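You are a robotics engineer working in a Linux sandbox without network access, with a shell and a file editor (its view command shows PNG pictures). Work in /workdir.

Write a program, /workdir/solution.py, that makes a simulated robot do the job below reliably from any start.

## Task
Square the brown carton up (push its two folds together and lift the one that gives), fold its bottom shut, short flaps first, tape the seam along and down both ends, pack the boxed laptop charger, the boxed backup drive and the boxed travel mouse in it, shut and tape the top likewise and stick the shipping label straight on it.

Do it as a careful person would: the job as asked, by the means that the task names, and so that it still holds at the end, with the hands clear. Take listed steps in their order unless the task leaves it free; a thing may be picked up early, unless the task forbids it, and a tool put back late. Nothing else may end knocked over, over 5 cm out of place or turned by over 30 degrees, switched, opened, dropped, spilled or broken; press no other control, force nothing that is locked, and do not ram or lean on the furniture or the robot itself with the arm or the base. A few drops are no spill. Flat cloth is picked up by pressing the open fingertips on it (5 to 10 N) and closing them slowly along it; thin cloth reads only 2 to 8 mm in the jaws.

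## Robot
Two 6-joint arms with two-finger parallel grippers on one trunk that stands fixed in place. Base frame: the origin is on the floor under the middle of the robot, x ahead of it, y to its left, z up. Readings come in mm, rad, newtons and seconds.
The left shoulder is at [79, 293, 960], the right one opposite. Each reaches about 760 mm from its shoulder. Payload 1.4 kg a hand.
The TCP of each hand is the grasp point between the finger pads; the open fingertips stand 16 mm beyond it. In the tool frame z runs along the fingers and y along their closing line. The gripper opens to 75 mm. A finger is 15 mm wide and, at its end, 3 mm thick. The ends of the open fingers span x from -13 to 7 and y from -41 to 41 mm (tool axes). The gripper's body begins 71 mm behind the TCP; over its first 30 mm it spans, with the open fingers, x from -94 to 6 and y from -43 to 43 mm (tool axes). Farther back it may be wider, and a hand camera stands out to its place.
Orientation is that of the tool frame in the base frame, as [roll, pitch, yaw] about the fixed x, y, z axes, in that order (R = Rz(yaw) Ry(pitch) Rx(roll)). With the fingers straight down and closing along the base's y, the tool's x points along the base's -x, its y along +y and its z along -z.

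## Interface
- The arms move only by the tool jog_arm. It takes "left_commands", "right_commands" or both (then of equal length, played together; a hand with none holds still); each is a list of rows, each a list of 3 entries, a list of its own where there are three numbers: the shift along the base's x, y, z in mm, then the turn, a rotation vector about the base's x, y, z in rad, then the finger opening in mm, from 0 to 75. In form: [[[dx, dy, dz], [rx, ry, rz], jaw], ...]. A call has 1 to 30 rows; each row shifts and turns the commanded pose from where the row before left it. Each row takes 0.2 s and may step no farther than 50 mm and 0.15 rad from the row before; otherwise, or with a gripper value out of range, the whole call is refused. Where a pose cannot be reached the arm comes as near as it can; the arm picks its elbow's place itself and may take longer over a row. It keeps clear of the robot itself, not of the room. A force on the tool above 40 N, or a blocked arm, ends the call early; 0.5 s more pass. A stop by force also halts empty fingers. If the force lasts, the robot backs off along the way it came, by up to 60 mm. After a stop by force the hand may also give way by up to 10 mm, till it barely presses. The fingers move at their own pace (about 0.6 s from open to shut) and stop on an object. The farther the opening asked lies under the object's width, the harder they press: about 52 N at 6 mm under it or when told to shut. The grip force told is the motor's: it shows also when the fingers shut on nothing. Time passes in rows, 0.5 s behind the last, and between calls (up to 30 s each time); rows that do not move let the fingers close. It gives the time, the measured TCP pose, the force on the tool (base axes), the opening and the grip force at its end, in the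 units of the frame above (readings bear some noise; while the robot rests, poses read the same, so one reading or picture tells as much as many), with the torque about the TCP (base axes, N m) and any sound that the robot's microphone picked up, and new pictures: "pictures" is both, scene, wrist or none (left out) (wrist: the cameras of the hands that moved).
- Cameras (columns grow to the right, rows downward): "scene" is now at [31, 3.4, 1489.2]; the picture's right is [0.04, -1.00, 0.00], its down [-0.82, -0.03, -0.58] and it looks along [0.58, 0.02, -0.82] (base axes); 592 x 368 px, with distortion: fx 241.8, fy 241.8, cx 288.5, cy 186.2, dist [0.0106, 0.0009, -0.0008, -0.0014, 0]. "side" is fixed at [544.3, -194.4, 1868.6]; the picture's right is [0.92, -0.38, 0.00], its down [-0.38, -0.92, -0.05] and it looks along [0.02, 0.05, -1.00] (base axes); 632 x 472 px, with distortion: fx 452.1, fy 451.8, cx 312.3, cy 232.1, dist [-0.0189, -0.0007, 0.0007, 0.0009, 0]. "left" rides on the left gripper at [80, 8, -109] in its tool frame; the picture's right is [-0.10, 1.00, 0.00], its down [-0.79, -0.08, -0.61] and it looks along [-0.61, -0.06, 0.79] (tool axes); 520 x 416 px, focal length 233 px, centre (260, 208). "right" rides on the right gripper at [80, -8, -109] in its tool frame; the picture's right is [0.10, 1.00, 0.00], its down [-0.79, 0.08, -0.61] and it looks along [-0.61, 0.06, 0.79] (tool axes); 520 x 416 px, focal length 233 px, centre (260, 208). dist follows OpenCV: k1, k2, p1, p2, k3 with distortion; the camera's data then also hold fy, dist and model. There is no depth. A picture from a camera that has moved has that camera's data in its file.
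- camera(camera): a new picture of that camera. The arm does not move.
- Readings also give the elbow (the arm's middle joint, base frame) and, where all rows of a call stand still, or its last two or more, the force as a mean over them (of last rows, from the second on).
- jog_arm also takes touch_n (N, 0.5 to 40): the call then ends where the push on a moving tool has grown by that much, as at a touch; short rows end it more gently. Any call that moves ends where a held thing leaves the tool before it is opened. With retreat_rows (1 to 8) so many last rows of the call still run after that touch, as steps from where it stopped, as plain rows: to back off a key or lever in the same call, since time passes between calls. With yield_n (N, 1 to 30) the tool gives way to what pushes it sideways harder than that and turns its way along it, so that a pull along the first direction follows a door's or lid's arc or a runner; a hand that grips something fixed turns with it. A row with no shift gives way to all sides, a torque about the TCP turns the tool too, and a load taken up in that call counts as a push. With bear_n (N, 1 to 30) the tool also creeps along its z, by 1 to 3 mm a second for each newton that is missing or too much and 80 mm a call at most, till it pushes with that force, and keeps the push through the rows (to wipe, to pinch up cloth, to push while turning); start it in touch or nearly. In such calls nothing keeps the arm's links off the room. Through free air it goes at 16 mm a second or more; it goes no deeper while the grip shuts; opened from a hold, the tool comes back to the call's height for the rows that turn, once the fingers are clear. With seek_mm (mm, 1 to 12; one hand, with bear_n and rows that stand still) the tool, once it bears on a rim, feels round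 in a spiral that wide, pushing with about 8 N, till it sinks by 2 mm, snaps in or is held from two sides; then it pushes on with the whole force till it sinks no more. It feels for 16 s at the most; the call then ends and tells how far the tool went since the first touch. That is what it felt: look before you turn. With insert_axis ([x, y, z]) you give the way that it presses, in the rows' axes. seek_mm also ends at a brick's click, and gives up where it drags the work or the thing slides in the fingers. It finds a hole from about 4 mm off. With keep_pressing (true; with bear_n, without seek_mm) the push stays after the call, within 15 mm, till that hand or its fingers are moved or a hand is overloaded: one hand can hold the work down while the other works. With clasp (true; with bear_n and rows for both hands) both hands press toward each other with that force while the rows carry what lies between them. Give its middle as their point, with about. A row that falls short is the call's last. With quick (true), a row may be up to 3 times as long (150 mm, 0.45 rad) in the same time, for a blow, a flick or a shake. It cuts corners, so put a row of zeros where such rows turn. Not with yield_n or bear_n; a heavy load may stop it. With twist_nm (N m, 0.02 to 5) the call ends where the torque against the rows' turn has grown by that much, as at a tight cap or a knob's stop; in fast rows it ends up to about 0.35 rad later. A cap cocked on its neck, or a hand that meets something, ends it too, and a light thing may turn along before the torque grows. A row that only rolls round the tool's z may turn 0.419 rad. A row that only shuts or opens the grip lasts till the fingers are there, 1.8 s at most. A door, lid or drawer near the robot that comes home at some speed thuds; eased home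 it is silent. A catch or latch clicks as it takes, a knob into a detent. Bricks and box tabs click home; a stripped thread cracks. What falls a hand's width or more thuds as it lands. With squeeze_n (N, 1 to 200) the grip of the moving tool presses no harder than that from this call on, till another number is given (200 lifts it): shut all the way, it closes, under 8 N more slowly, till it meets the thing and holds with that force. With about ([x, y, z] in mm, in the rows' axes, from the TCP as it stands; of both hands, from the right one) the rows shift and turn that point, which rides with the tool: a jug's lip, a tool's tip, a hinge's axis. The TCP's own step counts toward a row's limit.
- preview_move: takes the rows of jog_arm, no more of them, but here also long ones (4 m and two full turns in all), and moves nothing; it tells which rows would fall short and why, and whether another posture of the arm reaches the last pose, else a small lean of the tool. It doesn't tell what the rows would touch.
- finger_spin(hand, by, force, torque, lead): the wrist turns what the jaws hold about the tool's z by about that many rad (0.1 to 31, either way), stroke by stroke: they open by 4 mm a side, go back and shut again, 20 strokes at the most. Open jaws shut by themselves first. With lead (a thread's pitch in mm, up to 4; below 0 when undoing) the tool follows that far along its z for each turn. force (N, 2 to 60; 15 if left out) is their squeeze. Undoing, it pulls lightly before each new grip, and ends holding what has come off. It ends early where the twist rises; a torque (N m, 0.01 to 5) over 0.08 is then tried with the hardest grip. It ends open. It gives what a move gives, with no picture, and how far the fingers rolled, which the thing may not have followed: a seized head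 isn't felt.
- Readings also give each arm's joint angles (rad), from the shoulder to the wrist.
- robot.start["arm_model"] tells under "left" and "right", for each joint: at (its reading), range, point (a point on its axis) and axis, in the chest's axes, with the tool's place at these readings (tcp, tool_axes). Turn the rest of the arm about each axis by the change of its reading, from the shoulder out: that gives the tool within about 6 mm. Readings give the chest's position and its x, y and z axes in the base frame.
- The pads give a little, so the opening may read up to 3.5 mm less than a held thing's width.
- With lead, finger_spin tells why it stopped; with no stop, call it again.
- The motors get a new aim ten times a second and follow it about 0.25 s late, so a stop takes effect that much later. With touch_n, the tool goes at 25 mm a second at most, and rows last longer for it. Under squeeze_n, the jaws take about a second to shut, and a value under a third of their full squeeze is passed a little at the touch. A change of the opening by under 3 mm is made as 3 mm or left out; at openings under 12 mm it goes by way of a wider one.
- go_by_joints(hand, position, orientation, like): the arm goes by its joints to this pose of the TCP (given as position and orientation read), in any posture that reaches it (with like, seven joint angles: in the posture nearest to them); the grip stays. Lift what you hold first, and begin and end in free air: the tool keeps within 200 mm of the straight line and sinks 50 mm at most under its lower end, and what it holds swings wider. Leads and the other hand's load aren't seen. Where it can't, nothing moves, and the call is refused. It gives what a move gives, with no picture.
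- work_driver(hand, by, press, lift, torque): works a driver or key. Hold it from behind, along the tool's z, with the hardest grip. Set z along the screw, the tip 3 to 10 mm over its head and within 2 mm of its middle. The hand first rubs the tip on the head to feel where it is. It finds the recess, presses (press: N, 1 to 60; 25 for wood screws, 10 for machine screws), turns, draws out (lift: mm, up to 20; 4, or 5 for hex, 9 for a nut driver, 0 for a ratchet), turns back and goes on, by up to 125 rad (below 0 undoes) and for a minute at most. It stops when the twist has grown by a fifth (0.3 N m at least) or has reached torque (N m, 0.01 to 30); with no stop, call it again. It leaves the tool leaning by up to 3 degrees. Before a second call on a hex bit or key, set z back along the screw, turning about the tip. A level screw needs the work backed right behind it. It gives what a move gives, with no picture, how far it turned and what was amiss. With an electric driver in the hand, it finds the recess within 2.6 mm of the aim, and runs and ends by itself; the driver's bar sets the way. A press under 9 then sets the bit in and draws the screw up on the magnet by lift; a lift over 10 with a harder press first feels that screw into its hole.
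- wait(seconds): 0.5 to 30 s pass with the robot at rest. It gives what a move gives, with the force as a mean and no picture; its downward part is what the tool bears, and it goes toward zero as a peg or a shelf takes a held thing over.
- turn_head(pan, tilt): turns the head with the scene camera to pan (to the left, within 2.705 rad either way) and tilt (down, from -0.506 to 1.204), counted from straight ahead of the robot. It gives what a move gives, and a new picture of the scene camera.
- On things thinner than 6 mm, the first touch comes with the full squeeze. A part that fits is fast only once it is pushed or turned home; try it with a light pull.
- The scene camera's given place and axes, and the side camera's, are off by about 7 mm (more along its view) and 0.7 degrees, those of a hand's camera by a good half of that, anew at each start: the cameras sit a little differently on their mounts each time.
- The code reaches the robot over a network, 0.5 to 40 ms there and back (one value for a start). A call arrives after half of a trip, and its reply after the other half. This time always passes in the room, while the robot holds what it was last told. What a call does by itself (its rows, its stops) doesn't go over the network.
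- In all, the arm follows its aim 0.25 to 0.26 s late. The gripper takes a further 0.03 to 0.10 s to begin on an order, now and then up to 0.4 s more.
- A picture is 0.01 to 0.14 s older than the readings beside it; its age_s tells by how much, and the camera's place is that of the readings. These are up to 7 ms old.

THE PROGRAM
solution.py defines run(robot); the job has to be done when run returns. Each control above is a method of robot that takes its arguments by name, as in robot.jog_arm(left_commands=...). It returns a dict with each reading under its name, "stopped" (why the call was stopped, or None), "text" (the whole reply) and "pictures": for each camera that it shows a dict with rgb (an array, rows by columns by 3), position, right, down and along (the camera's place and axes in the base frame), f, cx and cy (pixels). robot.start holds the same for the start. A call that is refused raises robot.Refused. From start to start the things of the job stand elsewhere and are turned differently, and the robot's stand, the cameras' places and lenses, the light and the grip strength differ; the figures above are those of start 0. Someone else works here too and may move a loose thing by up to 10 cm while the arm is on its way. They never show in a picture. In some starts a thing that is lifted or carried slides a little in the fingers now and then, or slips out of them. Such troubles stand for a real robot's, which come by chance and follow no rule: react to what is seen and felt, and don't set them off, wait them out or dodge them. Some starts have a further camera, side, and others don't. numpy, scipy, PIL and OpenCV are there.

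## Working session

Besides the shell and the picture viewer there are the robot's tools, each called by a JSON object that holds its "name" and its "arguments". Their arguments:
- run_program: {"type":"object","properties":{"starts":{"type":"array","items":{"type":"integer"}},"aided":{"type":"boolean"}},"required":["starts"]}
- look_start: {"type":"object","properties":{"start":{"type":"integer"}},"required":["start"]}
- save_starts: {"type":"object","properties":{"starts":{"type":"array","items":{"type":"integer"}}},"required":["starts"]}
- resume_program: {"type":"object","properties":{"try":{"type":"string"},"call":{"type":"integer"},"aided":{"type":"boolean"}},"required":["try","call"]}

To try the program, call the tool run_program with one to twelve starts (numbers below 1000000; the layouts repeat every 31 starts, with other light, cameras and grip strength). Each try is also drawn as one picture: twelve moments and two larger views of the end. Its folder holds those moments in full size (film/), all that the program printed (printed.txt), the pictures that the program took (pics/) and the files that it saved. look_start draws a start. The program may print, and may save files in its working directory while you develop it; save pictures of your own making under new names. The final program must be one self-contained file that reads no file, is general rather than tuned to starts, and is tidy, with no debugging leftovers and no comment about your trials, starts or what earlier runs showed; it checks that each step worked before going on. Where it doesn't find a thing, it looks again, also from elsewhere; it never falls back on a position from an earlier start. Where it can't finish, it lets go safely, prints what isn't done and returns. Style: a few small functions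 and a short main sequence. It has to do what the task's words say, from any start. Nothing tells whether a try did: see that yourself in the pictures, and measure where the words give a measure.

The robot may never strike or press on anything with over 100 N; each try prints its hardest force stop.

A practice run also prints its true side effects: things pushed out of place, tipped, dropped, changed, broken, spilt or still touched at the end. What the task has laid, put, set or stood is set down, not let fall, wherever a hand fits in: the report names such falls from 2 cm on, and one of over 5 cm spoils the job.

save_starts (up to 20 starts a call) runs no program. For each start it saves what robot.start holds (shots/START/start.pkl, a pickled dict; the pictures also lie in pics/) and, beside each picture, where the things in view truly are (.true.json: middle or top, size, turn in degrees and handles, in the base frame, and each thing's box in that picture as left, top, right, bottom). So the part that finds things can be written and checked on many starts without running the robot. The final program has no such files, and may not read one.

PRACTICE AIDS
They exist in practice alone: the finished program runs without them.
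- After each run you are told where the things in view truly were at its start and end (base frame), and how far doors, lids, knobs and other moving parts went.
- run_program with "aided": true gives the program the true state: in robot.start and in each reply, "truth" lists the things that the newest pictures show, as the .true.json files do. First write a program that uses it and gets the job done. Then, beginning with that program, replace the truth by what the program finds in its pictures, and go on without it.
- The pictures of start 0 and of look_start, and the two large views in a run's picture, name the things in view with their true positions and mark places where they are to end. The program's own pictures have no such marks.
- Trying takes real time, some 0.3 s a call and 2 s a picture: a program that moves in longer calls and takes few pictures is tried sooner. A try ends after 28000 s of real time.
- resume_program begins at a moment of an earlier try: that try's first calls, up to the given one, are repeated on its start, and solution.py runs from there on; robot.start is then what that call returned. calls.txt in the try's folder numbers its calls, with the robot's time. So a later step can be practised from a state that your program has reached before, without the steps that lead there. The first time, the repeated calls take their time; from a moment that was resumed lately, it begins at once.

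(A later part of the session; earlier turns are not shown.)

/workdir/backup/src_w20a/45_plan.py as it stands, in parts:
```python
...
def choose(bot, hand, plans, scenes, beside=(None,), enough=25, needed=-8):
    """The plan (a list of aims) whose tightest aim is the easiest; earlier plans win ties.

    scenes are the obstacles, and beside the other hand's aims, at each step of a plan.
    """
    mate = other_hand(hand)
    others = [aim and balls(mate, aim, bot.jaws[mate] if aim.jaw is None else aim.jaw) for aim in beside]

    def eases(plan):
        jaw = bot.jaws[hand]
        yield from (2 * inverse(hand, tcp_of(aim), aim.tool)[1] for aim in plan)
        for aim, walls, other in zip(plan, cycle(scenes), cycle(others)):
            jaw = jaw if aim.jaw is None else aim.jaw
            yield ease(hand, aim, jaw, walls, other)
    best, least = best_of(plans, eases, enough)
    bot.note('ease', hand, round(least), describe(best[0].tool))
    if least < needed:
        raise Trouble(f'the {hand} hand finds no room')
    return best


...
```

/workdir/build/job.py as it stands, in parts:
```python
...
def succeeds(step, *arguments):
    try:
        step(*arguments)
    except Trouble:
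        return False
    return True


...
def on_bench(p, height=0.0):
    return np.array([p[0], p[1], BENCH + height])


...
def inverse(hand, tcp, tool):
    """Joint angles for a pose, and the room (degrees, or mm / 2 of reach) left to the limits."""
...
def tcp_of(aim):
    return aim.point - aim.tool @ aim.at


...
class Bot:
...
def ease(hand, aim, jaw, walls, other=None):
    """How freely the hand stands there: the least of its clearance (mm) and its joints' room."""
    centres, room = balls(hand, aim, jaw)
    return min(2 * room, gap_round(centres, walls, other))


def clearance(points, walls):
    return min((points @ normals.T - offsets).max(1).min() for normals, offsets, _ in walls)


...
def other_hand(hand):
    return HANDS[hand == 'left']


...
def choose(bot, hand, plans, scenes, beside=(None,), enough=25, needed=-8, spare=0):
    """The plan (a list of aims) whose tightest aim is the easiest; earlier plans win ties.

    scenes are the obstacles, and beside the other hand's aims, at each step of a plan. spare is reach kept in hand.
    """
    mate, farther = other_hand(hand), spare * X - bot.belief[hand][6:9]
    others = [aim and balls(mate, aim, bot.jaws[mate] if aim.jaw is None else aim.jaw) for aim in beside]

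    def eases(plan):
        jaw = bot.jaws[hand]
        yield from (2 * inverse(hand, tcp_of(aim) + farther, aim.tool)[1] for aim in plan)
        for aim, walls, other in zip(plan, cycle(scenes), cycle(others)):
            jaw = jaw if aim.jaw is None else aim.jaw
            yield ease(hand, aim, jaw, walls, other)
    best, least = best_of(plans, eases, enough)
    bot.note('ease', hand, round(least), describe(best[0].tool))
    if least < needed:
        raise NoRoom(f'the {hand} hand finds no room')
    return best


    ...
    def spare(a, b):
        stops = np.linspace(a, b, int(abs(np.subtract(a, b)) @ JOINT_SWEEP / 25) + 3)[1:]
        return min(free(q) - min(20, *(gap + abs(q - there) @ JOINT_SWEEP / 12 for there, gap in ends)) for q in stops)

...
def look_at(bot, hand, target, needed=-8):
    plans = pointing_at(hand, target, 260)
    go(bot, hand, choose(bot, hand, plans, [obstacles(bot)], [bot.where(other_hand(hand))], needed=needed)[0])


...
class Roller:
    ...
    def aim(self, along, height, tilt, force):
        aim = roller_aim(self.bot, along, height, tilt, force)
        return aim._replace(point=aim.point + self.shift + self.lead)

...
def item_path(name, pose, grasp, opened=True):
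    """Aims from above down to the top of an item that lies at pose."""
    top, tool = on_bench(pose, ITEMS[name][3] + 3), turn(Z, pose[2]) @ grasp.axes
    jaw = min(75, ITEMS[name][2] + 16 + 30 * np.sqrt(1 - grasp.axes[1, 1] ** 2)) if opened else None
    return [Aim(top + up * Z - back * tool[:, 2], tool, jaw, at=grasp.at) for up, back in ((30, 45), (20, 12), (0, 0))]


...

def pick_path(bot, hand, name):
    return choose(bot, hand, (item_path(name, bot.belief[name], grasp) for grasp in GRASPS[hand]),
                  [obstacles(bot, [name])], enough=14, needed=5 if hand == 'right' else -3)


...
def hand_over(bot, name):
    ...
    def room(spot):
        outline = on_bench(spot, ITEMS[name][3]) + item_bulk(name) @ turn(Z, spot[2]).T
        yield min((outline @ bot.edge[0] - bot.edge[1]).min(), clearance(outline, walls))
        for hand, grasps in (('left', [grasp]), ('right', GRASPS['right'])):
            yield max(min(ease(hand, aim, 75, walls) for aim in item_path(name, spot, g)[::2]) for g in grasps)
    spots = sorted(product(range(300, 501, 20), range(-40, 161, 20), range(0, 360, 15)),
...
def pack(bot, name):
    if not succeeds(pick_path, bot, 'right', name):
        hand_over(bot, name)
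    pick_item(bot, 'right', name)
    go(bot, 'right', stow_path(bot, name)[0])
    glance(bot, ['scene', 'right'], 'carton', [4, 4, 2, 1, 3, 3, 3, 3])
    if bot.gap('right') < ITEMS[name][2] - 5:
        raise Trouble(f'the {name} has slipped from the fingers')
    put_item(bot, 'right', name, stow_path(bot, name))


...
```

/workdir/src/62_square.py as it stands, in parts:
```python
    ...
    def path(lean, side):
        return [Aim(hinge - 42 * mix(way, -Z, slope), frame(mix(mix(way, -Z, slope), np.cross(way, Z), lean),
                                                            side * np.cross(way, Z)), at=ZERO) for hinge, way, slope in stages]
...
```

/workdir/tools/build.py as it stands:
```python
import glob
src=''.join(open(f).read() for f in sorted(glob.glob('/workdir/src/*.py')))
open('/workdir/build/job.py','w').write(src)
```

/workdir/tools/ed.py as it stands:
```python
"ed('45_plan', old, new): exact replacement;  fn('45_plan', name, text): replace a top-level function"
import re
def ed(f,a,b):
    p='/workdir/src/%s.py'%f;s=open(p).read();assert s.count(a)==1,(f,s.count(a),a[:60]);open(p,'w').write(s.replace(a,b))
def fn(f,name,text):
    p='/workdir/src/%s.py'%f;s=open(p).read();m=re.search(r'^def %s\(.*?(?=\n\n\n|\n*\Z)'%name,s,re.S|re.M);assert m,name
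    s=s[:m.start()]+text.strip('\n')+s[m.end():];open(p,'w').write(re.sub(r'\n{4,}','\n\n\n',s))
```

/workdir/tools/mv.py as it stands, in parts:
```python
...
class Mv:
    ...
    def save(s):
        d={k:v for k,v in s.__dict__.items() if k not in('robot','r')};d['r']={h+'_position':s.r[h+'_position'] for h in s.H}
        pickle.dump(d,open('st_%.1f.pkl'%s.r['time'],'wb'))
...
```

View /tmp/o.png

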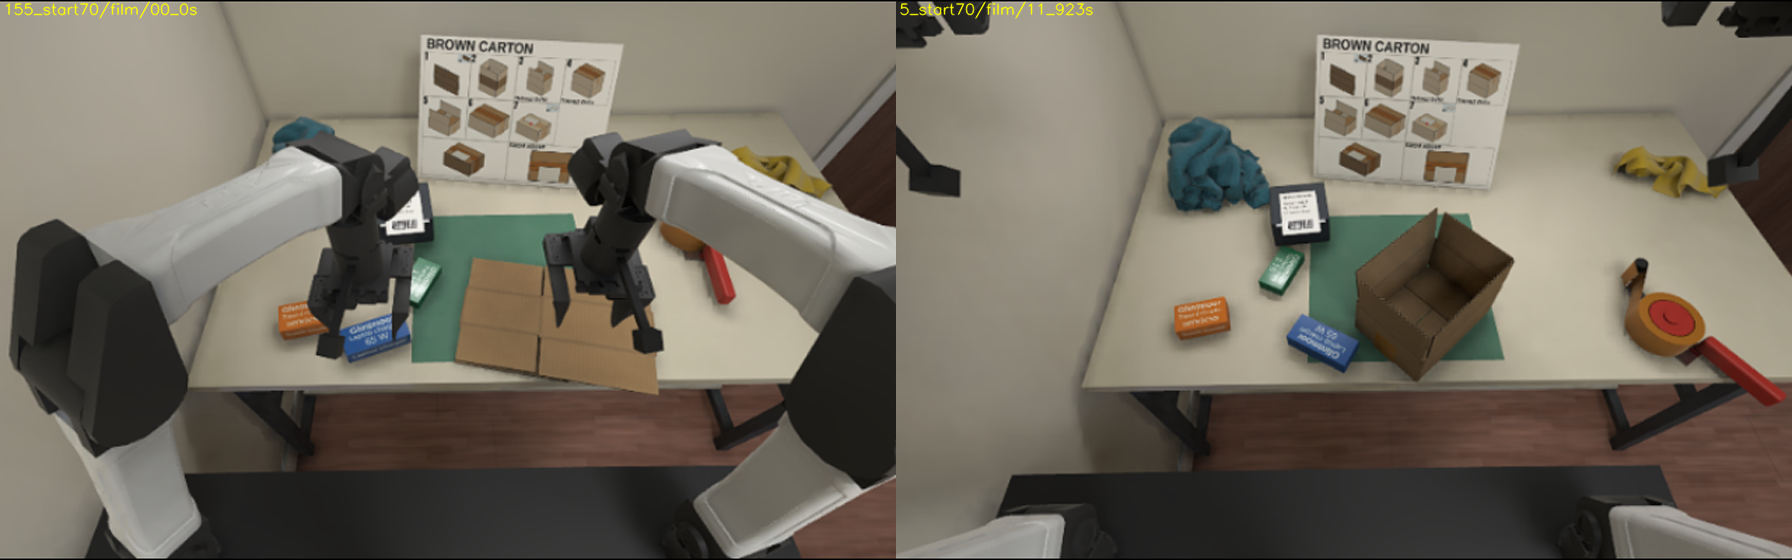

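```bash
cd /workdir; python3 - <<'EOF'
import sys; sys.path.insert(0,'tools')
from ed import *
ed('45_plan','''def clearance(points, walls):''','''def reach_left(bot, hand, aim, spare=0):
    """The room to the joints' limits of the arm as it truly stands, for an aim that lies farther ahead by spare."""
    return 2 * inverse(hand, tcp_of(aim) + spare * X - bot.belief[hand][6:9], aim.tool)[1]


def clearance(points, walls):''')
ed('45_plan',"mate, farther = other_hand(hand), spare * X - bot.belief[hand][6:9]","mate = other_hand(hand)")
ed('45_plan',"yield from (2 * inverse(hand, tcp_of(aim) + farther, aim.tool)[1] for aim in plan)","yield from (reach_left(bot, hand, aim, spare) for aim in plan)")
ed('70_pack','''def pick_path(bot, hand, name):''','''def pick_path(bot, hand, name, needed=-5):''')
ed('70_pack',"needed=5 if hand == 'right' else -3)","needed=needed)")
ed('70_pack',"succeeds(pick_path, bot, 'right', name):","succeeds(pick_path, bot, 'right', name, 5):")
ed('70_pack',"yield min((outline @ bot.edge[0] - bot.edge[1]).min(), clearance(outline, walls))","yield min(on_bench(spot) @ bot.edge[0] - bot.edge[1] - 25, clearance(outline, walls))")
ed('70_pack',"yield max(min(ease(hand, aim, 75, walls) for aim in item_path(name, spot, g)[::2]) for g in grasps)",
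"""yield max(min(min(ease(hand, aim, 75, walls), reach_left(bot, hand, aim)) for aim in item_path(name, spot, g)[::2])
                      for g in grasps)""")
EOF
python3 tools/build.py; cat src/61_slide.py src/62_square.py; sed -n '/MARK 0/,$p' runs/155_start75/log.txt | cut -c1-170 | grep -v "^go:" | head -120
```

```text
# ---------------------------------------------------------------- sliding the flat carton within reach

FLAT_PLACES = np.array([[450, -128, -91], [445, -150, -92], [438, -172, -93], [408, -112, -106]])
FLAT_HALF, GYRATION = ((LONG + SHORT) / 2 + 2, WALL / 2 + FLAP), 115.0


def flat_middle(pose):
    return on_bench(pose) + SHORT / 2 * level(pose[2])


def astray(pose, goal):
    """How far the flat carton is from a goal; too near counts more, since there is no room to push it away."""
    miss = flat_middle(pose) - flat_middle(goal)
    return np.linalg.norm(np.r_[miss, 3.5 * wrap(pose[2] - goal[2])]) + 3 * max(0, -12 - miss[0])


def slid(pose, side, lever, distance):
    """The flat carton's pose once it has been pushed on one of its sides, off the middle by a lever."""
    spin = -np.degrees(lever * distance / GYRATION ** 2)
    middle = flat_middle(pose) + distance * np.sinc(spin / 360) * level(pose[2] + 90 * side + spin / 2)
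    return np.r_[(middle - SHORT / 2 * level(pose[2] + spin))[:2], pose[2] + spin]


def stroke_paths(hand, pose, side, lever, distance):
    """Ways for the fingertips, open or shut, to skim over the bench and push the flat carton's edge."""
    inward, along = level(pose[2] + 90 * side), level(pose[2] + 90 * side + 90)
    edge = flat_middle(pose) - FLAT_HALF[side % 2] * inward + lever * along
    poses = [slid(pose, side, lever, share * distance) for share in (0, 0.33, 0.67, 1)]
    straight = heading_of(edge - shoulder(hand))
    hands = [(tool, 75) for tool in straddling(along, (90, 105, 80, 120, 60, 130, 50))]
    hands += [(reaching(straight + off, slope, roll), 0) for slope in (85, 65, 45) for off in (0, 35, -35) for roll in (0, 90, -90)]
    for tool, jaw in hands:
        if tool[:, 0] @ inward > -0.4 or tool[:, 2] @ inward > -0.1:
            touch = Aim(edge + 3.5 * Z, tool, jaw, at=foremost(tool, 0.3 * inward - Z))
            clear = [touch._replace(point=touch.point - back * inward + up * Z) for back, up in ((36, 50), (36, 7), (22, 0))]
            yield clear + [carried(touch, pose, there) for there in poses] + [carried(clear[0], pose, poses[-1])]


def plan_stroke(bot, goal):
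    """The hand and its aims for the best push that is free to be made."""
    pose, walls = bot.belief['carton'], obstacles(bot, ['carton'])
    pushes = [(side, share * (FLAT_HALF[1 - side % 2] - 48), distance) for side in range(4)
              for share in np.linspace(-1, 1, 9) for distance in (12, 20, 32, 48, 70)]
    for push in sorted(pushes, key=lambda push: astray(slid(pose, *push), goal))[:80]:
        swept = edge_points(solid for share in (0.5, 1) for solid in flat_shape(slid(pose, *push[:2], share * push[2])))
        for hand in HANDS[::-1] if clearance(swept, walls) > 8 else ():
            aims, least = best_of(stroke_paths(hand, pose, *push), lambda aims: (ease(hand, aim, aim.jaw, walls) for aim in aims), 9)
            if least > 4:
                bot.note('push', np.round(push), hand, aims[0].jaw, describe(aims[0].tool), round(least), slid(pose, *push))
                return hand, aims
    raise Trouble('there is no room to slide the carton')


def slide_flat(bot):
    """Push the flat carton about till both hands can reach its folds."""
    walls = obstacles(bot, ['carton'])

    def room(place):
        yield max(ease('left', aims[-1], 0, walls) for aims in stop_paths(place + 14 * Y))
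        yield clearance(edge_points(tube_shape([*(place + 20 * Y), 135])[-1:]), walls) - 10
        yield 5 * clearance(edge_points(flat_shape(place)), walls)
    goal = best_of(FLAT_PLACES, room, 8)[0]
    for _ in range(10):
        if astray(bot.belief['carton'], goal) < 22:
            return
        hand, aims = plan_stroke(bot, goal)
        go(bot, other_hand(hand), REST)
        go(bot, hand, aims[0])
        confirm(bot, 'carton', hand)
        bot.move(12, hold=0, **{hand: aims[1:3]})
        bot.move(7, **{hand: aims[3:-1]})
        bot.move(15, **{hand: aims[-1]})
        views = [bot.snap(hand)]
        go(bot, hand, REST)
        views.append(bot.snap('scene'))
        find(bot, views, 'carton')
        refine(bot.belief, views, (14, 9, 6, 4))
    raise Trouble('the flat carton does not come to its place')


# ---------------------------------------------------------------- squaring the carton up

def lower_tip(tool, jaw):
    return TIP - (jaw / 2 + 3) * Y * np.sign(tool[2, 1])


def toward_low_fold(pose, slope):
    """Frame of the right hand as it works on the high fold."""
    heading = min(pose[2] + 180, 72)
    return frame(mix(level(heading), -Z, slope), level(heading + 90))


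def stop_paths(pose):
    _, u, v = placed(pose)
    for off, place in product((0, 15, 30), (0, -15, 15, -30, 30)):
        tool = frame(mix(mix(u, v, off), -Z, 55), -v)
        foot = on_bench(pose) - (LONG / 2 + 11 + off / 6) * u + place * v
        yield [Aim(foot + up * Z, tool, 0, at=lower_tip(tool, 0)) for up in (70, 6, 0)]


def stop_low_fold(bot):
    """Stand the left fingertips on the bench, as a stop for the low fold."""
    go(bot, 'right', REST)
    before = bot.belief['carton']
    aims = choose(bot, 'left', stop_paths(before), [obstacles(bot, ['carton'])], enough=10)
    go(bot, 'left', aims[0])
    confirm(bot, 'carton', 'left')
    _, low, stop = (carried(aim, before, bot.belief['carton']) for aim in aims)
    bot.move(15, left=low)
    bot.move(5, left=stop._replace(force=-3 * Z))
    bot.move(left=stop._replace(force=6 * level(before[2]) - 16 * Z))


def crack(bot, push):
    """Push the high fold toward the stop with a finger's edge, and lift it till the carton gives."""
    pose = [*bot.belief['carton'][:3], 2]
    u = level(pose[2])
    high, tool = creases(pose)[2], toward_low_fold(pose, 55)
    under = lower_tip(tool, 0)
    edge, beside = 2 * TIP - under, on_bench(high + 18 * u)
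    go(bot, 'right', Aim(beside + 70 * Z, tool, 0, at=under))
    bot.move(15, right=Aim(beside + 6 * Z, tool, at=under))
    bot.move(5, right=Aim(beside - 3 * Z, tool, None, -2 * Z, under))
    height = high[2] + 0.5 + bot.where('right', under).point[2] - BENCH
    for _ in range(4):
        bot.move(12, hold=0, right=Aim(high + 30 * u + Z, tool, at=edge))
        bot.move(7, right=[Aim(high + out * u, tool, at=edge) for out in (25, -20)])
        miss = bot.where('right', edge).point[2] - height
        if abs(miss) < 1.3:
            break
        high[2] -= 0.8 * miss
    for force in (7, 14, push):
        start = bot.where('right', edge).point
        start += np.cross(u, np.cross(bot.aims['right'].point - start, u))
        bot.move(right=Aim(start, tool, None, -force * u - Z, edge))
    for angle in (8, 14, 20, 26, 36, 46):
        given = np.linalg.norm(bot.where('right', edge).point - start + 360 * u) < 349
        if angle < 30 or given:
            point = start + SHORT * (mix(u, Z, angle) - mix(u, Z, 2))
            bot.move(8, right=Aim(point, tool, None, -(6 if given else push) * mix(u, Z, angle / 2.5), edge))
    bot.move(12, right=Aim(start + 8 * u + 25 * Z, tool, at=edge))
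    bot.move(right=Aim(start + 30 * u + 80 * Z, tool, 44, at=edge))
    bot.belief.set('carton', [*pose[:3], 16 if given else 2], [1] * 4, tube_shape)
    glance(bot, ['right'], 'carton', [5, 5, 2, 6], (30, 20, 12, 6, 4))
    bot.note('cracked', given, bot.belief['carton'])
    if bot.belief['carton'][3] < 5:
        raise Trouble('the carton does not give')


def fold_over(bot):
    """Fork the high fold and swing it up and well past square, so that it springs back to square."""
    pose, slope, jaw = bot.belief['carton'], 62, 44
    u, foot, tool = level(pose[2]), creases(pose)[1], toward_low_fold(pose, slope)

    def fork(angle, force, clear=ZERO):
        corner = foot + SHORT * mix(u, Z, angle) + 2 * (u + Z)
        point = corner - jaw * np.cos(np.radians(slope)) * (Z + u / np.tan(np.radians(max(slope, angle))))
        return Aim(np.maximum(point, on_bench(point, 6)) + clear, tool, jaw, force, lower_tip(tool, jaw - 6))
    bot.move(15, right=[fork(pose[3], ZERO, 30 * u + 40 * Z), fork(pose[3], ZERO, 30 * u + 6 * Z),
                        fork(pose[3], ZERO, 5 * Z)])
    bot.show('forked')
    bot.move(10, right=[fork(angle, -4 * u, 4 * Z) for angle in np.linspace(pose[3], 75, 5)[1:]]
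             + [fork(90, -4 * u - 8 * Z)])
    bot.show('up')
    bot.move(left=bot.shifted('left', -6 * u + 4 * Z, force=ZERO))
    bot.move(left=bot.shifted('left', -70 * u + 100 * Z))
    go(bot, 'left', REST)
    succeeds(partial(bot.move, 10, hold=8, right=[fork(angle, -2 * u - 11 * Z) for angle in (105, 120, 130, 138)]))
    bot.show('over')
    bot.move(12, right=[fork(angle, -6 * Z) for angle in (125, 110, 95)] + [fork(88, ZERO)])
    bot.move(15, right=bot.shifted('right', 60 * u + 45 * Z))
    bot.show('let go')
    bot.belief.mean[bot.belief.slots['carton'][3]] = 87
    watch_carton(bot, [10, 10, 5, 5])


def open_fold(bot, pushes):
    slide_flat(bot)
    stop_low_fold(bot)
    crack(bot, next(pushes))


def square_up(bot):
    persist(bot, 'gun', ['right'], park_gun)
    persist(bot, 'carton', HANDS, open_fold, cycle((22, 25, 28)), tries=6)
    fold_over(bot)


def tip_up(bot, hinge, ahead, place, height):
    """Lift the lying carton by the upper long flap that points at the robot, and stand it on its far end.

    height is that of the flap's hinge once the carton stands.
    """
    onward, width = level(place[2] - 90), SHORT + 1.5 * BOARD

    def tilted(angle):
        return on_bench(place) + (26 - width / 2) * onward + turn(np.cross(onward, Z), angle) @ (width * onward + height * Z)
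    stages = [(hinge - 85 * ahead + 30 * Z, ahead, 35), (hinge - 75 * ahead - 12 * Z, ahead, 32),
              (hinge - 12 * Z, ahead, 32), (hinge, ahead, 32), (hinge + 50 * Z + 10 * ahead, ahead, 55),
              (tilted(35) + 16 * Z, onward, 72), *((tilted(angle), onward, 72) for angle in (31, 20, 11, 1)),
              (tilted(1) + 70 * Z - 45 * onward, onward, 72)]

    def path(lean, side):
        return [Aim(hinge - 42 * mix(way, -Z, slope), frame(mix(mix(way, -Z, slope), np.cross(way, Z), lean),
                                                            side * np.cross(way, Z)), at=ZERO) for hinge, way, slope in stages]
    go(bot, 'left', REST)
    aims = choose(bot, 'right', (path(lean, side) for lean in (0, 15, -15) for side in (1, -1)),
                  [obstacles(bot, ['carton'])], enough=12)
    go(bot, 'right', aims[0]._replace(jaw=75))
    bot.move(15, right=aims[1:4])
    if not 0.7 < bot.grip('right', 0) < 8:
        raise Trouble('the flap is not in the fingers')
    bot.move(12, right=aims[4])
    bot.move(12, hold=2, right=aims[5])
    bot.move(8, right=aims[6:8])
    bot.grip('right', 30)
    bot.move(8, right=aims[8:10])
    bot.grip('right', 45)
    bot.move(15, right=aims[10])
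    bot.belief.set('carton', [*place, 0, 0, 0, 0, -5], [1] * 8, partial(box_shape, height))


def work_place(bot):
    """Where the carton is folded and taped: well on the bench, and with room for the gun before the leaflet."""
    place = inboard(bot, np.array([462, -170, 132]), 120)
    gun = on_bench(place, 55) - 255 * level(place[2]) + np.outer((-30, 30), level(place[2] + 90))
    while clearance(gun, bot.fixtures) < 8:
        place, gun = place - 5 * bot.edge[0], gun - 5 * bot.edge[0]
    return place


def stand_tube(bot):
    """Stand the squared carton on its top flaps; it sways as it is set down."""
    pose, place = bot.belief['carton'], work_place(bot)
    ahead, sway = placed(pose)[2], -30 * level(place[2])
    hinge = np.mean(creases(pose)[2:], 0) + BOARD / 2 * Z - WALL / 2 * ahead
    tip_up(bot, hinge, ahead, place + sway, UPSIDE_DOWN)
    bot.belief.mean[bot.belief.slots['carton'][:3]] = place
    watch_carton(bot, [15, 15, 8, 8, 5, 5, 5, 10])
MARK 0 find the things call 61 t 130.7
   # ease right 10 (-10, 80, 0)
   # ease right 10 (-10, 80, 0)
   # confirm gun 0.7 [ 526.3 -582.2  -10.5] [ 525. -585.  -12.]
   # fit confirm gun 0.67 [ 527.1 -582.3  -11.2] 
grip_gun:1220 138 r [ 417 -589  812] e [-1 -1  3] [0 1 0] F [ 0 -1  0] g60 
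grip_gun:1221 140 r [ 418 -590  771] e [ 0 -2  2] [0 0 0] F [-1  0  1] g60 
grip_gun:1222 142 r [ 420 -588  770] e [2 0 1] [0 0 0] F [-1  0  2] g22 
pick_gun:1315 143 r [ 420 -588  809] e [ 2  0 -5] [0 0 0] F [ 0  0 -5] g22 
lay_gun:1229 147 r [ 350 -683  809] e [1 1 5] [0 0 0] F [ 0  1 -3] g22 
lay_gun:1230 149 r [ 350 -684  776] e [1 0 6] [0 0 0] F [-1  0 -4] g22 
lay_gun:1232 150 r [ 348 -683  772] e [-2  1  3] [0 0 0] F [-2  1  0] g22 
lay_gun:1233 152 r [ 348 -681  771] e [-1  2  2] [0 0 0] F [0 0 0] g60 
lay_gun:1235 153 r [ 347 -684  853] e [-2 -1 -1] [0 0 0] F [ 0  0 -1] g60 
   # push [  1. -34.  70.] right 0 (69, 85, 0) 9 [ 494.4 -179.9 -121. ]
   # confirm carton 0.26 [ 448.6 -146.6 -131.1] [ 440. -140. -132.]
   # fit confirm carton 0.28 [ 447.5 -147.1 -131.3] 
slide_fla:1433 165 r [ 266 -133  745] e [-3  0  2] [ 0  0 -1] F [ 0 -1  0] g0 
slide_fla:1434 169 r [ 334 -206  744] e [-1  4  1] [ 0  0 -1] F [-1  0  0] g0 
slide_fla:1435 171 r [ 304 -188  793] e [ 0  3 -1] [0 0 1] F [ 1  0 -1] g0 
   # find carton [ 490. -170. -117.] 0.58 0
   # fit slide_flat carton 0.64 [ 493.3 -169.8 -119. ] 
   # push [   3. -100.   32.] right 0 (10, 65, 90) 9 [ 446.8 -151.  -105.1]
   # confirm carton 0.77 [ 493.3 -169.8 -119. ] [ 490. -170. -117.]
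   # fit confirm carton 0.73 [ 492.9 -169.8 -118.9] 
slide_fla:1433 189 r [ 625 -218  737] e [-6 -1 -7] [0 1 0] F [ 3  0 -2] g0 
slide_fla:1434 193 r [ 572 -160  742] e [ 1 -2 -2] [ 0  0 -1] F [2 0 0] g0 
slide_fla:1435 194 r [ 607 -166  798] e [1 2 4] [ 0 -1 -1] F [-2  1  1] g0 
   # find carton [ 445. -155. -102.] 0.64 0
   # fit slide_flat carton 0.71 [ 451.9 -155.6 -104.8] 
   # push [  0. -74.  32.] right 0 (37, 85, 0) 9 [ 433.4 -184.8  -94.6]
   # confirm carton 0.3 [ 451.9 -155.6 -104.8] [ 450. -155. -102.]
   # fit confirm carton 0.32 [ 451.5 -155.  -104.6] 
slide_fla:1433 212 r [407 -13 742] e [-7 -1 -2] [-1  1  0] F [2 2 0] g0 
slide_fla:1434 215 r [366 -72 743] e [-3  0  0] [ 0  0 -1] F [1 2 0] g0 
slide_fla:1435 217 r [372 -36 792] e [ 0  0 -2] [0 0 0] F [1 0 0] g0 
   # find carton [ 440. -180.  -96.] 0.65 0
   # fit slide_flat carton 0.64 [ 435.8 -179.9  -94.1] 
   # ease left 10 (-64, 55, -65)
   # confirm carton 0.89 [ 435.8 -179.9  -94.1] [ 440. -180.  -96.]
   # fit confirm carton 0.69 [ 436.5 -180.8  -94.4] 
stop_low_:1472 235 l [416 -57 748] e [0 1 2] [1 0 0] F [-1  0  0] g0 
stop_low_:1473 236 l [413 -57 742] e [-3  1  2] [1 0 0] F [-4  3  6] g0 
stop_low_:1474 237 l [413 -57 742] e [-3  1  2] [0 0 0] F [-1  7 17] g0 
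crack:1485 243 r [ 414 -452  748] e [-2  1  2] [0 1 0] F [0 0 1] g0 
crack:1486 244 r [ 414 -454  737] e [-1 -1  0] [0 1 0] F [-2  2  2] g0 
crack:1489 245 r [ 419 -467  751] e [ 4 -3  1] [-1  0  0] F [0 2 0] g0 
crack:1490 248 r [ 417 -420  745] e [-1 -5 -4] [-1  0  1] F [ 2 -3  0] g0 
crack:1489 249 r [ 419 -465  755] e [ 4 -1  4] [ 0 -1 -1] F [0 1 0] g0 
crack:1490 252 r [ 419 -419  747] e [ 0 -4 -2] [-1  0  1] F [ 0 -4  0] g0 
crack:1489 253 r [ 419 -464  752] e [4 1 2] [ 0  0 -1] F [0 2 0] g0 
crack:1490 255 r [ 420 -419  746] e [ 1 -4 -3] [-1  0  1] F [ 1 -4 -1] g0 
crack:1498 257 r [ 421 -418  748] e [ 2  1 -1] [-1 -1  1] F [ 1 -7 -1] g0 
crack:1498 258 r [ 425 -418  750] e [7 0 2] [ 0 -1  0] F [ -2 -10   0] g0 
crack:1498 259 r [ 424 -414  750] e [6 3 2] [ 1 -1  0] F [  1 -18   0] g0 
crack:1503 260 r [ 426 -412  764] e [7 4 0] [ 1 -2  1] F [  1 -18  -1] g0 
crack:1503 261 r [ 425 -409  780] e [6 4 0] [ 1 -2  1] F [  2 -19   2] g0 
crack:1503 262 r [ 426 -402  796] e [7 6 2] [ 1 -2  1] F [  0 -20   5] g0 
crack:1503 264 r [ 425 -399  811] e [5 3 2] [ 1 -2  0] F [ 1 -6  0] g0 
crack:1503 266 r [ 423 -384  834] e [3 4 2] [ 1 -1  0] F [ 1 -5  0] g0 
crack:1503 267 r [ 424 -368  854] e [2 3 2] [1 0 0] F [ 1 -4  0] g0 
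crack:1504 269 r [ 420 -421  779] e [2 4 5] [0 0 0] F [-2  2  0] g0 
crack:1505 271 r [ 420 -445  827] e [ 4  1 -1] [0 0 0] F [ 0  0 -1] g44 
   # fit glance carton 0.30 [ 441.5 -170.5  -93.4   11.8] 
   # cracked True [ 441.5 -170.5  -93.4   11.8]
fold_over:1522 275 r [ 428 -412  760] e [ 1  1 -1] [1 0 1] F [ 2 -2  0] g44 
   > forked [ 442 -165  742] yaw -94.0 tilt 0  lw=13.8 
fold_over:1525 280 r [ 436 -273  873] e [ 1  4 -2] [1 0 1] F [ 2 -2  4] g45 
   > up [ 440 -167  743] yaw -95.0 tilt 1  lw=91.0 
fold_over:1528 282 l [414 -52 741] e [-3  0 -3] [0 1 0] F [ 0 -1 -2] g0 
fold_over:1529 284 l [423  18 841] e [ 3  0 -3] [0 0 1] F [ 1  0 -1] g0 
   ? stops so far: 1, the hardest at 42 N
   ? stopped in row 15 (right hand): the force on the tool passed its limit at 42 N (the readings are from after the stop); the commanded pose is now the measured one
  TROUBLE stopped in row 15 (right hand): the force on the tool passed its limit at 42 N (the readings are fro [] [array([ 445, -154,  876])]
   > over [450 -47 742] yaw -95.0 tilt 0  ltf=7.2 lw=81.9 
   ? stopped in row 3 (right hand): the held thing left the tool; the commanded pose is now the measured one
   # harmless stopped in row 3 (right hand): the held thing left the tool; the commanded pose is now the measured one
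fold_over:1533 296 l [ 438  295 1339] e [ 0 -1  0] [0 0 0] F [ 1  0 -1] g0 
fold_over:1533 296 r [ 433 -283  870] e [-2 -1 -5] [-1  0 -1] F [ 0  0 -1] g45 
fold_over:1533 296 r [ 433 -283  870] e [-2 -1 -5] [-1  0 -1] F [ 0  0 -1] g45 
fold_over:1534 298 r [ 429 -344  918] e [-3 -3 -2] [-1  0 -1] F [-2  1  0] g45 
   > let go [454 -47 742] yaw -97.0 tilt 0  lw=35.7 
   # ease left 25 (-61, 55, 0)
   # ease right 25 (44, 55, 0)
   # fit watch_carton carton 0.13 [ 445.2 -144.1  -92.8   90.4] 
   # RELOCATE [ 441.5 -170.5  -93.4   87. ] [ 475.  -215.   -93.4   87. ]
   # fit watch_carton carton 0.06 [ 445.1 -208.7  -99.1   79.9] 
   > done 1 [454 -47 742] yaw -97.0 tilt 0  lw=35.7 
MARK 1 square the carton up call 168 t 314.8
   # ease right 12 (-22, 34, -100)
tip_up:1573 326 r [ 360 -175  914] e [ 0 -2 -3] [ 0 -1  0] F [ 0  0 -2] g75 
tip_up:1574 328 r [ 360 -175  915] e [ 0 -2 -3] [ 0 -1  0] F [ 0  0 -1] g0 
FAILED Trouble('the flap is not in the fingers') [('steps', 147), ('stand_tube', 1600), ('tip_up', 1575)]
   >  [454 -47 742] yaw -97.0 tilt 0  lw=35.7 
```

```bash
cd /workdir; ls runs/155_start75/pics/*.png | xargs -n1 basename | tail -16 | tr '\n' ' '; grep -h -A8 "> up" runs/155_start7[0-4]/log.txt runs/148_*/log.txt | grep -E "> (up|over)|fold_over:15(31|32)" | cut -c1-110 | head -70
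```

```text
129_scene.png 130_right.png 135_right.png 139_scene.png 143_scene.png 144_left.png 172_right.png 174_side.png 176_side.png 182_side.png 186_side.png 191_scene.png 195_left.png 196_right.png 197_side.png 204_side.png    > up [ 459 -165  743] yaw -95.0 tilt 1  lw=95.3 
   > over [ 461 -163  742] yaw -96.0 tilt 0  lw=135.0 
   > up [ 465 -156  743] yaw -98.0 tilt 1  lw=92.9 
   > over [ 469 -145  742] yaw -102.0 tilt 0  lw=135.0 
   > up [ 452 -154  743] yaw -94.0 tilt 1  lw=95.9 
   > over [ 454 -152  742] yaw -95.0 tilt 0  lw=135.0 
   > up [ 450 -131  743] yaw -97.0 tilt 1  lw=94.1 
   > over [ 449 -135  742] yaw -97.0 tilt 0  lw=135.0 
   > up [ 470 -121  743] yaw -92.0 tilt 1  lw=95.0 
   > over [ 472 -119  742] yaw -92.0 tilt 0  lw=135.0 
   > up [ 449 -123  743] yaw -92.0 tilt 1  lw=96.0 
   > over [ 450 -122  742] yaw -93.0 tilt 0  lw=135.0 
   > up [ 453 -159  743] yaw -96.0 tilt 1  lw=94.8 
   > over [ 453 -159  742] yaw -96.0 tilt 0  lw=135.0 
   > up [ 451 -138  743] yaw -92.0 tilt 1  lw=95.6 
   > over [ 453 -137  742] yaw -93.0 tilt 0  lw=135.0 
   > up [ 435 -156  743] yaw -93.0 tilt 1  lw=94.8 
   > over [ 433 -158  742] yaw -94.0 tilt 0  lw=135.0 
   > up [ 428 -139  743] yaw -95.0 tilt 1  lw=95.2 
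   > over [ 430 -137  742] yaw -95.0 tilt 0  lw=135.0 
   > up [ 443 -144  743] yaw -97.0 tilt 1  lw=94.2 
   > over [ 445 -146  742] yaw -94.0 tilt 0  lbf=3.1 lw=135.0 
   > up [457 -92 743] yaw -94.0 tilt 1  lw=95.1 
   > over [458 -92 742] yaw -95.0 tilt 0  lw=135.0 
   > up [ 459 -148  743] yaw -87.0 tilt 1  lw=95.0 
   > over [ 460 -147  742] yaw -88.0 tilt 0  lw=135.0 
   > up [ 447 -128  743] yaw -91.0 tilt 1  lw=95.3 
   > over [ 447 -127  742] yaw -91.0 tilt 0  lw=135.0 
   > up [414 -93 743] yaw -107.0 tilt 1  lw=91.4 
   > over [415 -94 742] yaw -110.0 tilt 0  lw=135.0 
```

```bash
cd /workdir; python3 - <<'EOF'
from PIL import Image
ims=[Image.open('runs/155_start75/pics/%s_side.png'%k).crop((100,100,560,420)).resize((805,560),Image.LANCZOS) for k in (174,176,182,186)]
o=Image.new('RGB',(1610,1120))
for i,a in enumerate(ims):o.paste(a,(805*(i%2),560*(i//2)))
o.save('/tmp/o.png')
EOF
grep -h -B1 "> up" runs/155_start7[0-4]/log.txt runs/148_*/log.txt | grep fold_over | cut -c1-100
```

```text
fold_over:1525 230 r [ 448 -264  872] e [-4  7 -3] [2 0 1] F [ 0 -1  4] g45 
fold_over:1525 278 r [ 443 -254  873] e [-3  3 -2] [1 1 1] F [-1 -1  2] g45 
fold_over:1525 270 r [ 438 -249  873] e [-3  6 -2] [1 0 1] F [ 0 -2  4] g45 
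fold_over:1525 296 r [ 431 -230  872] e [-5  5 -3] [1 1 1] F [ 2 -3  3] g45 
fold_over:1525 253 r [ 460 -224  874] e [-4  6 -1] [1 0 1] F [ 2 -1  4] g45 
fold_over:1444 258 r [ 436 -221  872] e [-4  6 -2] [2 1 1] F [-2 -2  3] g44 
fold_over:1444 255 r [ 435 -258  874] e [-4  7 -1] [1 0 1] F [ 1 -2  6] g45 
fold_over:1444 275 r [ 439 -234  873] e [-3  6 -2] [2 1 1] F [ 1 -1  6] g45 
fold_over:1444 275 r [ 431 -254  873] e [-2  6 -2] [2 0 1] F [ 2 -1  4] g45 
fold_over:1444 251 r [ 430 -238  873] e [-3  5 -2] [2 1 1] F [ 2 -1  3] g45 
fold_over:1444 253 r [ 429 -249  873] e [-1  3 -2] [1 0 1] F [ 0 -2  4] g45 
fold_over:1444 289 r [ 448 -190  873] e [-4  7 -1] [1 0 1] F [1 0 4] g44 
fold_over:1444 278 r [ 445 -242  873] e [-5  6 -2] [2 1 1] F [ 1 -2  4] g45 
fold_over:1444 254 r [ 449 -231  873] e [-3  6 -1] [1 1 1] F [ 1 -1  5] g45 
fold_over:1444 483 r [ 377 -189  874] e [-2  2 -1] [0 0 1] F [-2 -2  3] g44 
```

View /tmp/o.png

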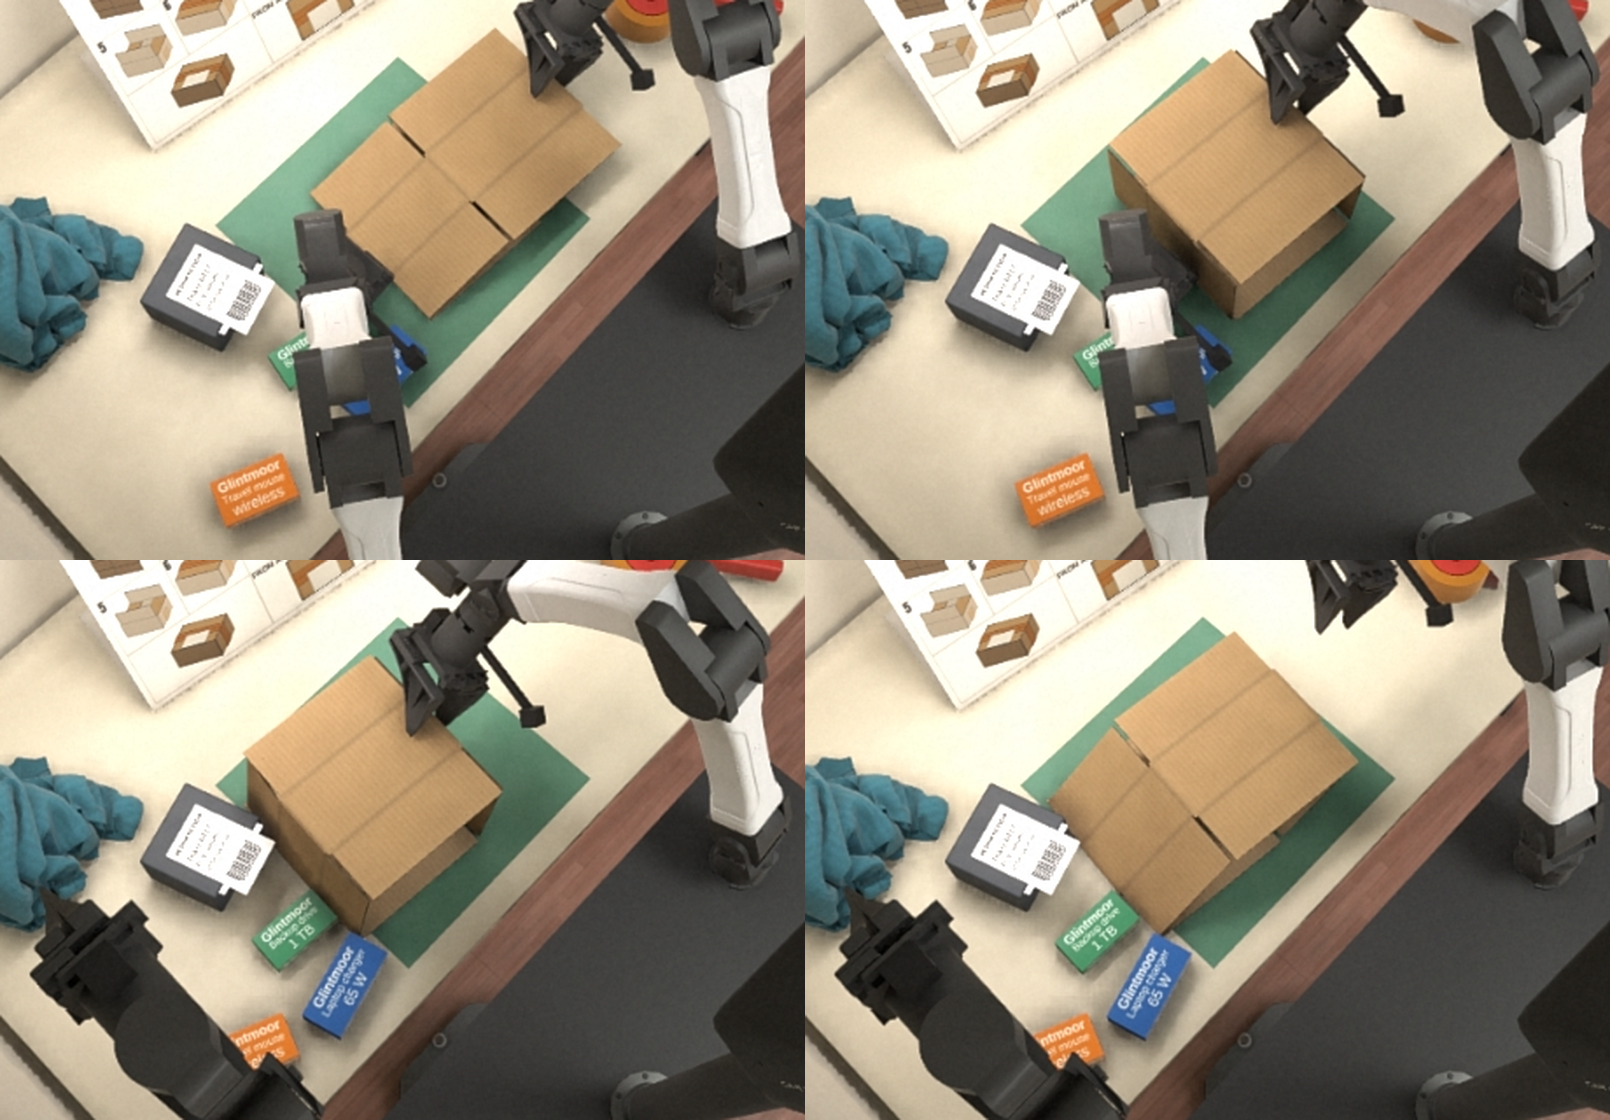

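```bash
cd /workdir; grep -h "fit watch_carton" runs/14[6-9]*/log.txt runs/155*/log.txt | awk '{print $5}' | sort -n | head -14 | tr '\n' ' '; echo; grep -h "fit glance carton" runs/14[6-9]*/log.txt runs/155*/log.txt | awk '{print $5}' | sort -n | head -30 | tr '\n' ' '; echo;  sed -n '/MARK 9/,$p' runs/155_start76/log.txt | cut -c1-150 | grep -v "miss \[" | sed -n '18,75p'
```

```text
0.06 0.13 0.34 0.39 0.44 0.45 0.46 0.46 0.46 0.47 0.48 0.48 0.48 0.48 
0.17 0.20 0.25 0.29 0.29 0.29 0.30 0.30 0.30 0.31 0.31 0.32 0.32 0.32 0.33 0.33 0.33 0.33 0.33 0.34 0.34 0.34 0.34 0.34 0.34 0.34 0.34 0.35 0.35 0.35 
withdraw:1691 1212 l [ 437 -123  847] e [-2  5 -4] [0 1 0] F [ 1 -1  0] g43 
withdraw:1692 1213 l [ 417 -101  908] e [1 1 0] [-1  0  0] F [ 2 -1  1] g43 
hold_besi:1993 1217 l [475 -77 850] e [1 4 3] [ 1 -1  0] F [1 1 0] g0 
hold_besi:1994 1218 l [475 -77 841] e [1 5 4] [ 1 -1  0] F [ 0 -1  1] g0 
bear_down:1999 1219 l [472 -75 834] e [-2  6 -3] [2 1 0] F [-1  0  8] g0 
   # heard ['rip', 'rip', 'rip', 'rip', 'rip']
bear_down:1999 1243 l [469 -74 830] e [-5  7 -6] [2 2 1] F [ 1  0 25] g0 
   ~ heard: snap, rip
   # heard ['rip', 'rip', 'rip', 'snap', 'rip']
   ~ heard: snap, rip
cut:1975 1252 r [389 -73 791] e [3 3 8] [ 1 -2  0] F [-5  6 -4] g22 
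   ~ heard: snap, rip
cut:1977 1254 r [365 -56 782] e [ 0 -2 -1] [0 1 1] F [ 0 -1 -4] g22 
withdraw:1691 1256 l [473 -74 843] e [-1  7 -9] [3 2 1] F [ 2 -2 -4] g0 
withdraw:1692 1257 l [486 -33 888] e [  8   6 -14] [ 3 -1  1] F [ 1  0 -5] g0 
   ~ heard: snap, thud
go:952 1262 l [ 441  301 1339] e [1 1 2] [-1  1  0] F [0 0 1] g0 
take_gun_:2046 1266 r [ 576 -275  908] e [ 3 -4  2] [ 0 -1 -1] F [-3  1 -6] g22 
   # swing 20 [ 518.3 -474.5  996.7]
put_gun_b:2040 1277 r [ 356 -686  794] e [ 5 -4  5] [-1 -1  1] F [-1  2 -4] g22 
lay_gun:1229 1278 r [ 352 -687  810] e [ 3 -3  6] [-1 -1  1] F [-1  3 -4] g22 
lay_gun:1230 1279 r [ 351 -687  777] e [ 2 -4  7] [-1 -1  1] F [ 0  0 -3] g22 
lay_gun:1232 1280 r [ 348 -688  769] e [-1 -4  0] [-1  1  0] F [ 0 -1  0] g22 
lay_gun:1233 1282 r [ 348 -688  770] e [-1 -5  1] [-1  0  0] F [0 0 0] g60 
lay_gun:1235 1284 r [ 347 -687  850] e [-2 -3 -4] [0 0 0] F [ 1 -1 -1] g60 
go:952 1285 l [ 440  302 1340] e [1 2 2] [-1  0  0] F [0 0 0] g0 
go:952 1291 r [ 439 -300 1334] e [-1 -1 -3] [1 1 0] F [1 0 1] g60 
   # ease left 25 (-58, 55, 0)
go:952 1296 l [ 401  -40 1053] e [5 2 4] [ 0 -1  1] F [-2  1 -2] g75 
   # ease right 25 (44, 55, 0)
go:952 1300 r [ 371 -263 1051] e [ 3 -4  3] [ 0 -1 -1] F [1 1 0] g75 
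   # fit watch_carton carton 0.34 [ 453.9 -123.5  133.6    0.1   83.1   82.7   90.8   89.8] ERR along 1.4 across -103.3 yaw 0.3
   > done 10 [586   1 787] yaw -47.0 tilt 90  btf=90.2 ftf=90.3 ltf=89.9 lw=89.9 rtf=89.9 
MARK 10 tape the top call 810 t 1302.4
go:952 1306 r [ 440 -303 1329] e [ 0 -3 -9] [-1  1  0] F [-1  0 -1] g75 
   # ease left 25 (-46, 55, 0)
go:952 1308 l [ 528  194 1037] e [3 5 4] [ 0 -1  1] F [0 0 0] g75 
   # confirm feeder 0.68 [624.4  88.2 -52. ] [625.  90. -48.]
   # fit confirm feeder 0.32 [624.1  88.1 -52.7] 
   # ease left -4 (0, 16, -102)
go:951 1318 l [548  24 912] e [0 3 2] [ 1  1 -1] F [0 0 1] g75 
go:952 1319 l [540  23 866] e [ 6  4 31] [-3 -4  1] F [-4  3  8] g30 
   # ANCHOR left [ 6.1  3.8 30.6]
   # fit glance feeder 0.22 [624.   88.8 -53.1] 
arrive:717 1324 l [584  44 867] e [  5 -10  52] [-8 -9 -1] F [-8  0 14] g29 
arrive:720 1326 l [582  51 865] e [  7 -11  58] [ -9 -10  -1] F [-2 -2 13] g30 
   > at label [624  -6 787] yaw -58.0 tilt 90  btf=90.2 ftf=90.2 ltf=89.9 lw=89.9 rtf=89.9 
take_labe:2331 1327 l [581  53 859] e [ 7 -9 52] [-9 -9 -1] F [-2 -2 13] g0 
take_labe:2332 1329 l [567  53 844] e [ 9  3 31] [-5 -6  2] F [2 1 5] g0 
take_labe:2333 1333 l [507  -2 925] e [ 0 -2  0] [ 0  0 -1] F [ 0 -1 -1] g0 !!2
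   > label [607 -13 787] yaw -51.0 tilt 90  btf=90.2 ftf=90.2 ltf=89.9 lw=89.9 rtf=89.9 
go:952 1337 l [ 484 -177  889] e [4 0 3] [0 0 1] F [-2  0  0] g0 
   # fit glance carton 0.17 [ 464.5 -125.4  129.4    0.    81.7   80.7   90.8   89.7] ERR along 3.8 across -104.0 yaw 0.5
   # ease right 20 (40, 80, -60)
stick_lab:2354 1341 l [ 491 -180  848] e [4 0 4] [0 0 1] F [-2  1  1] g0 
arrive:717 1342 l [ 489 -179  837] e [2 2 0] [1 0 0] F [-1  0  1] g0 
arrive:720 1344 l [ 487 -181  837] e [2 1 1] [ 0 -1  0] F [ 1 -1  1] g0 
go:952 1349 r [ 479 -169  886] e [ 4 -3  5] [ 0 -1 -1] F [-1 -1  0] g0 
```

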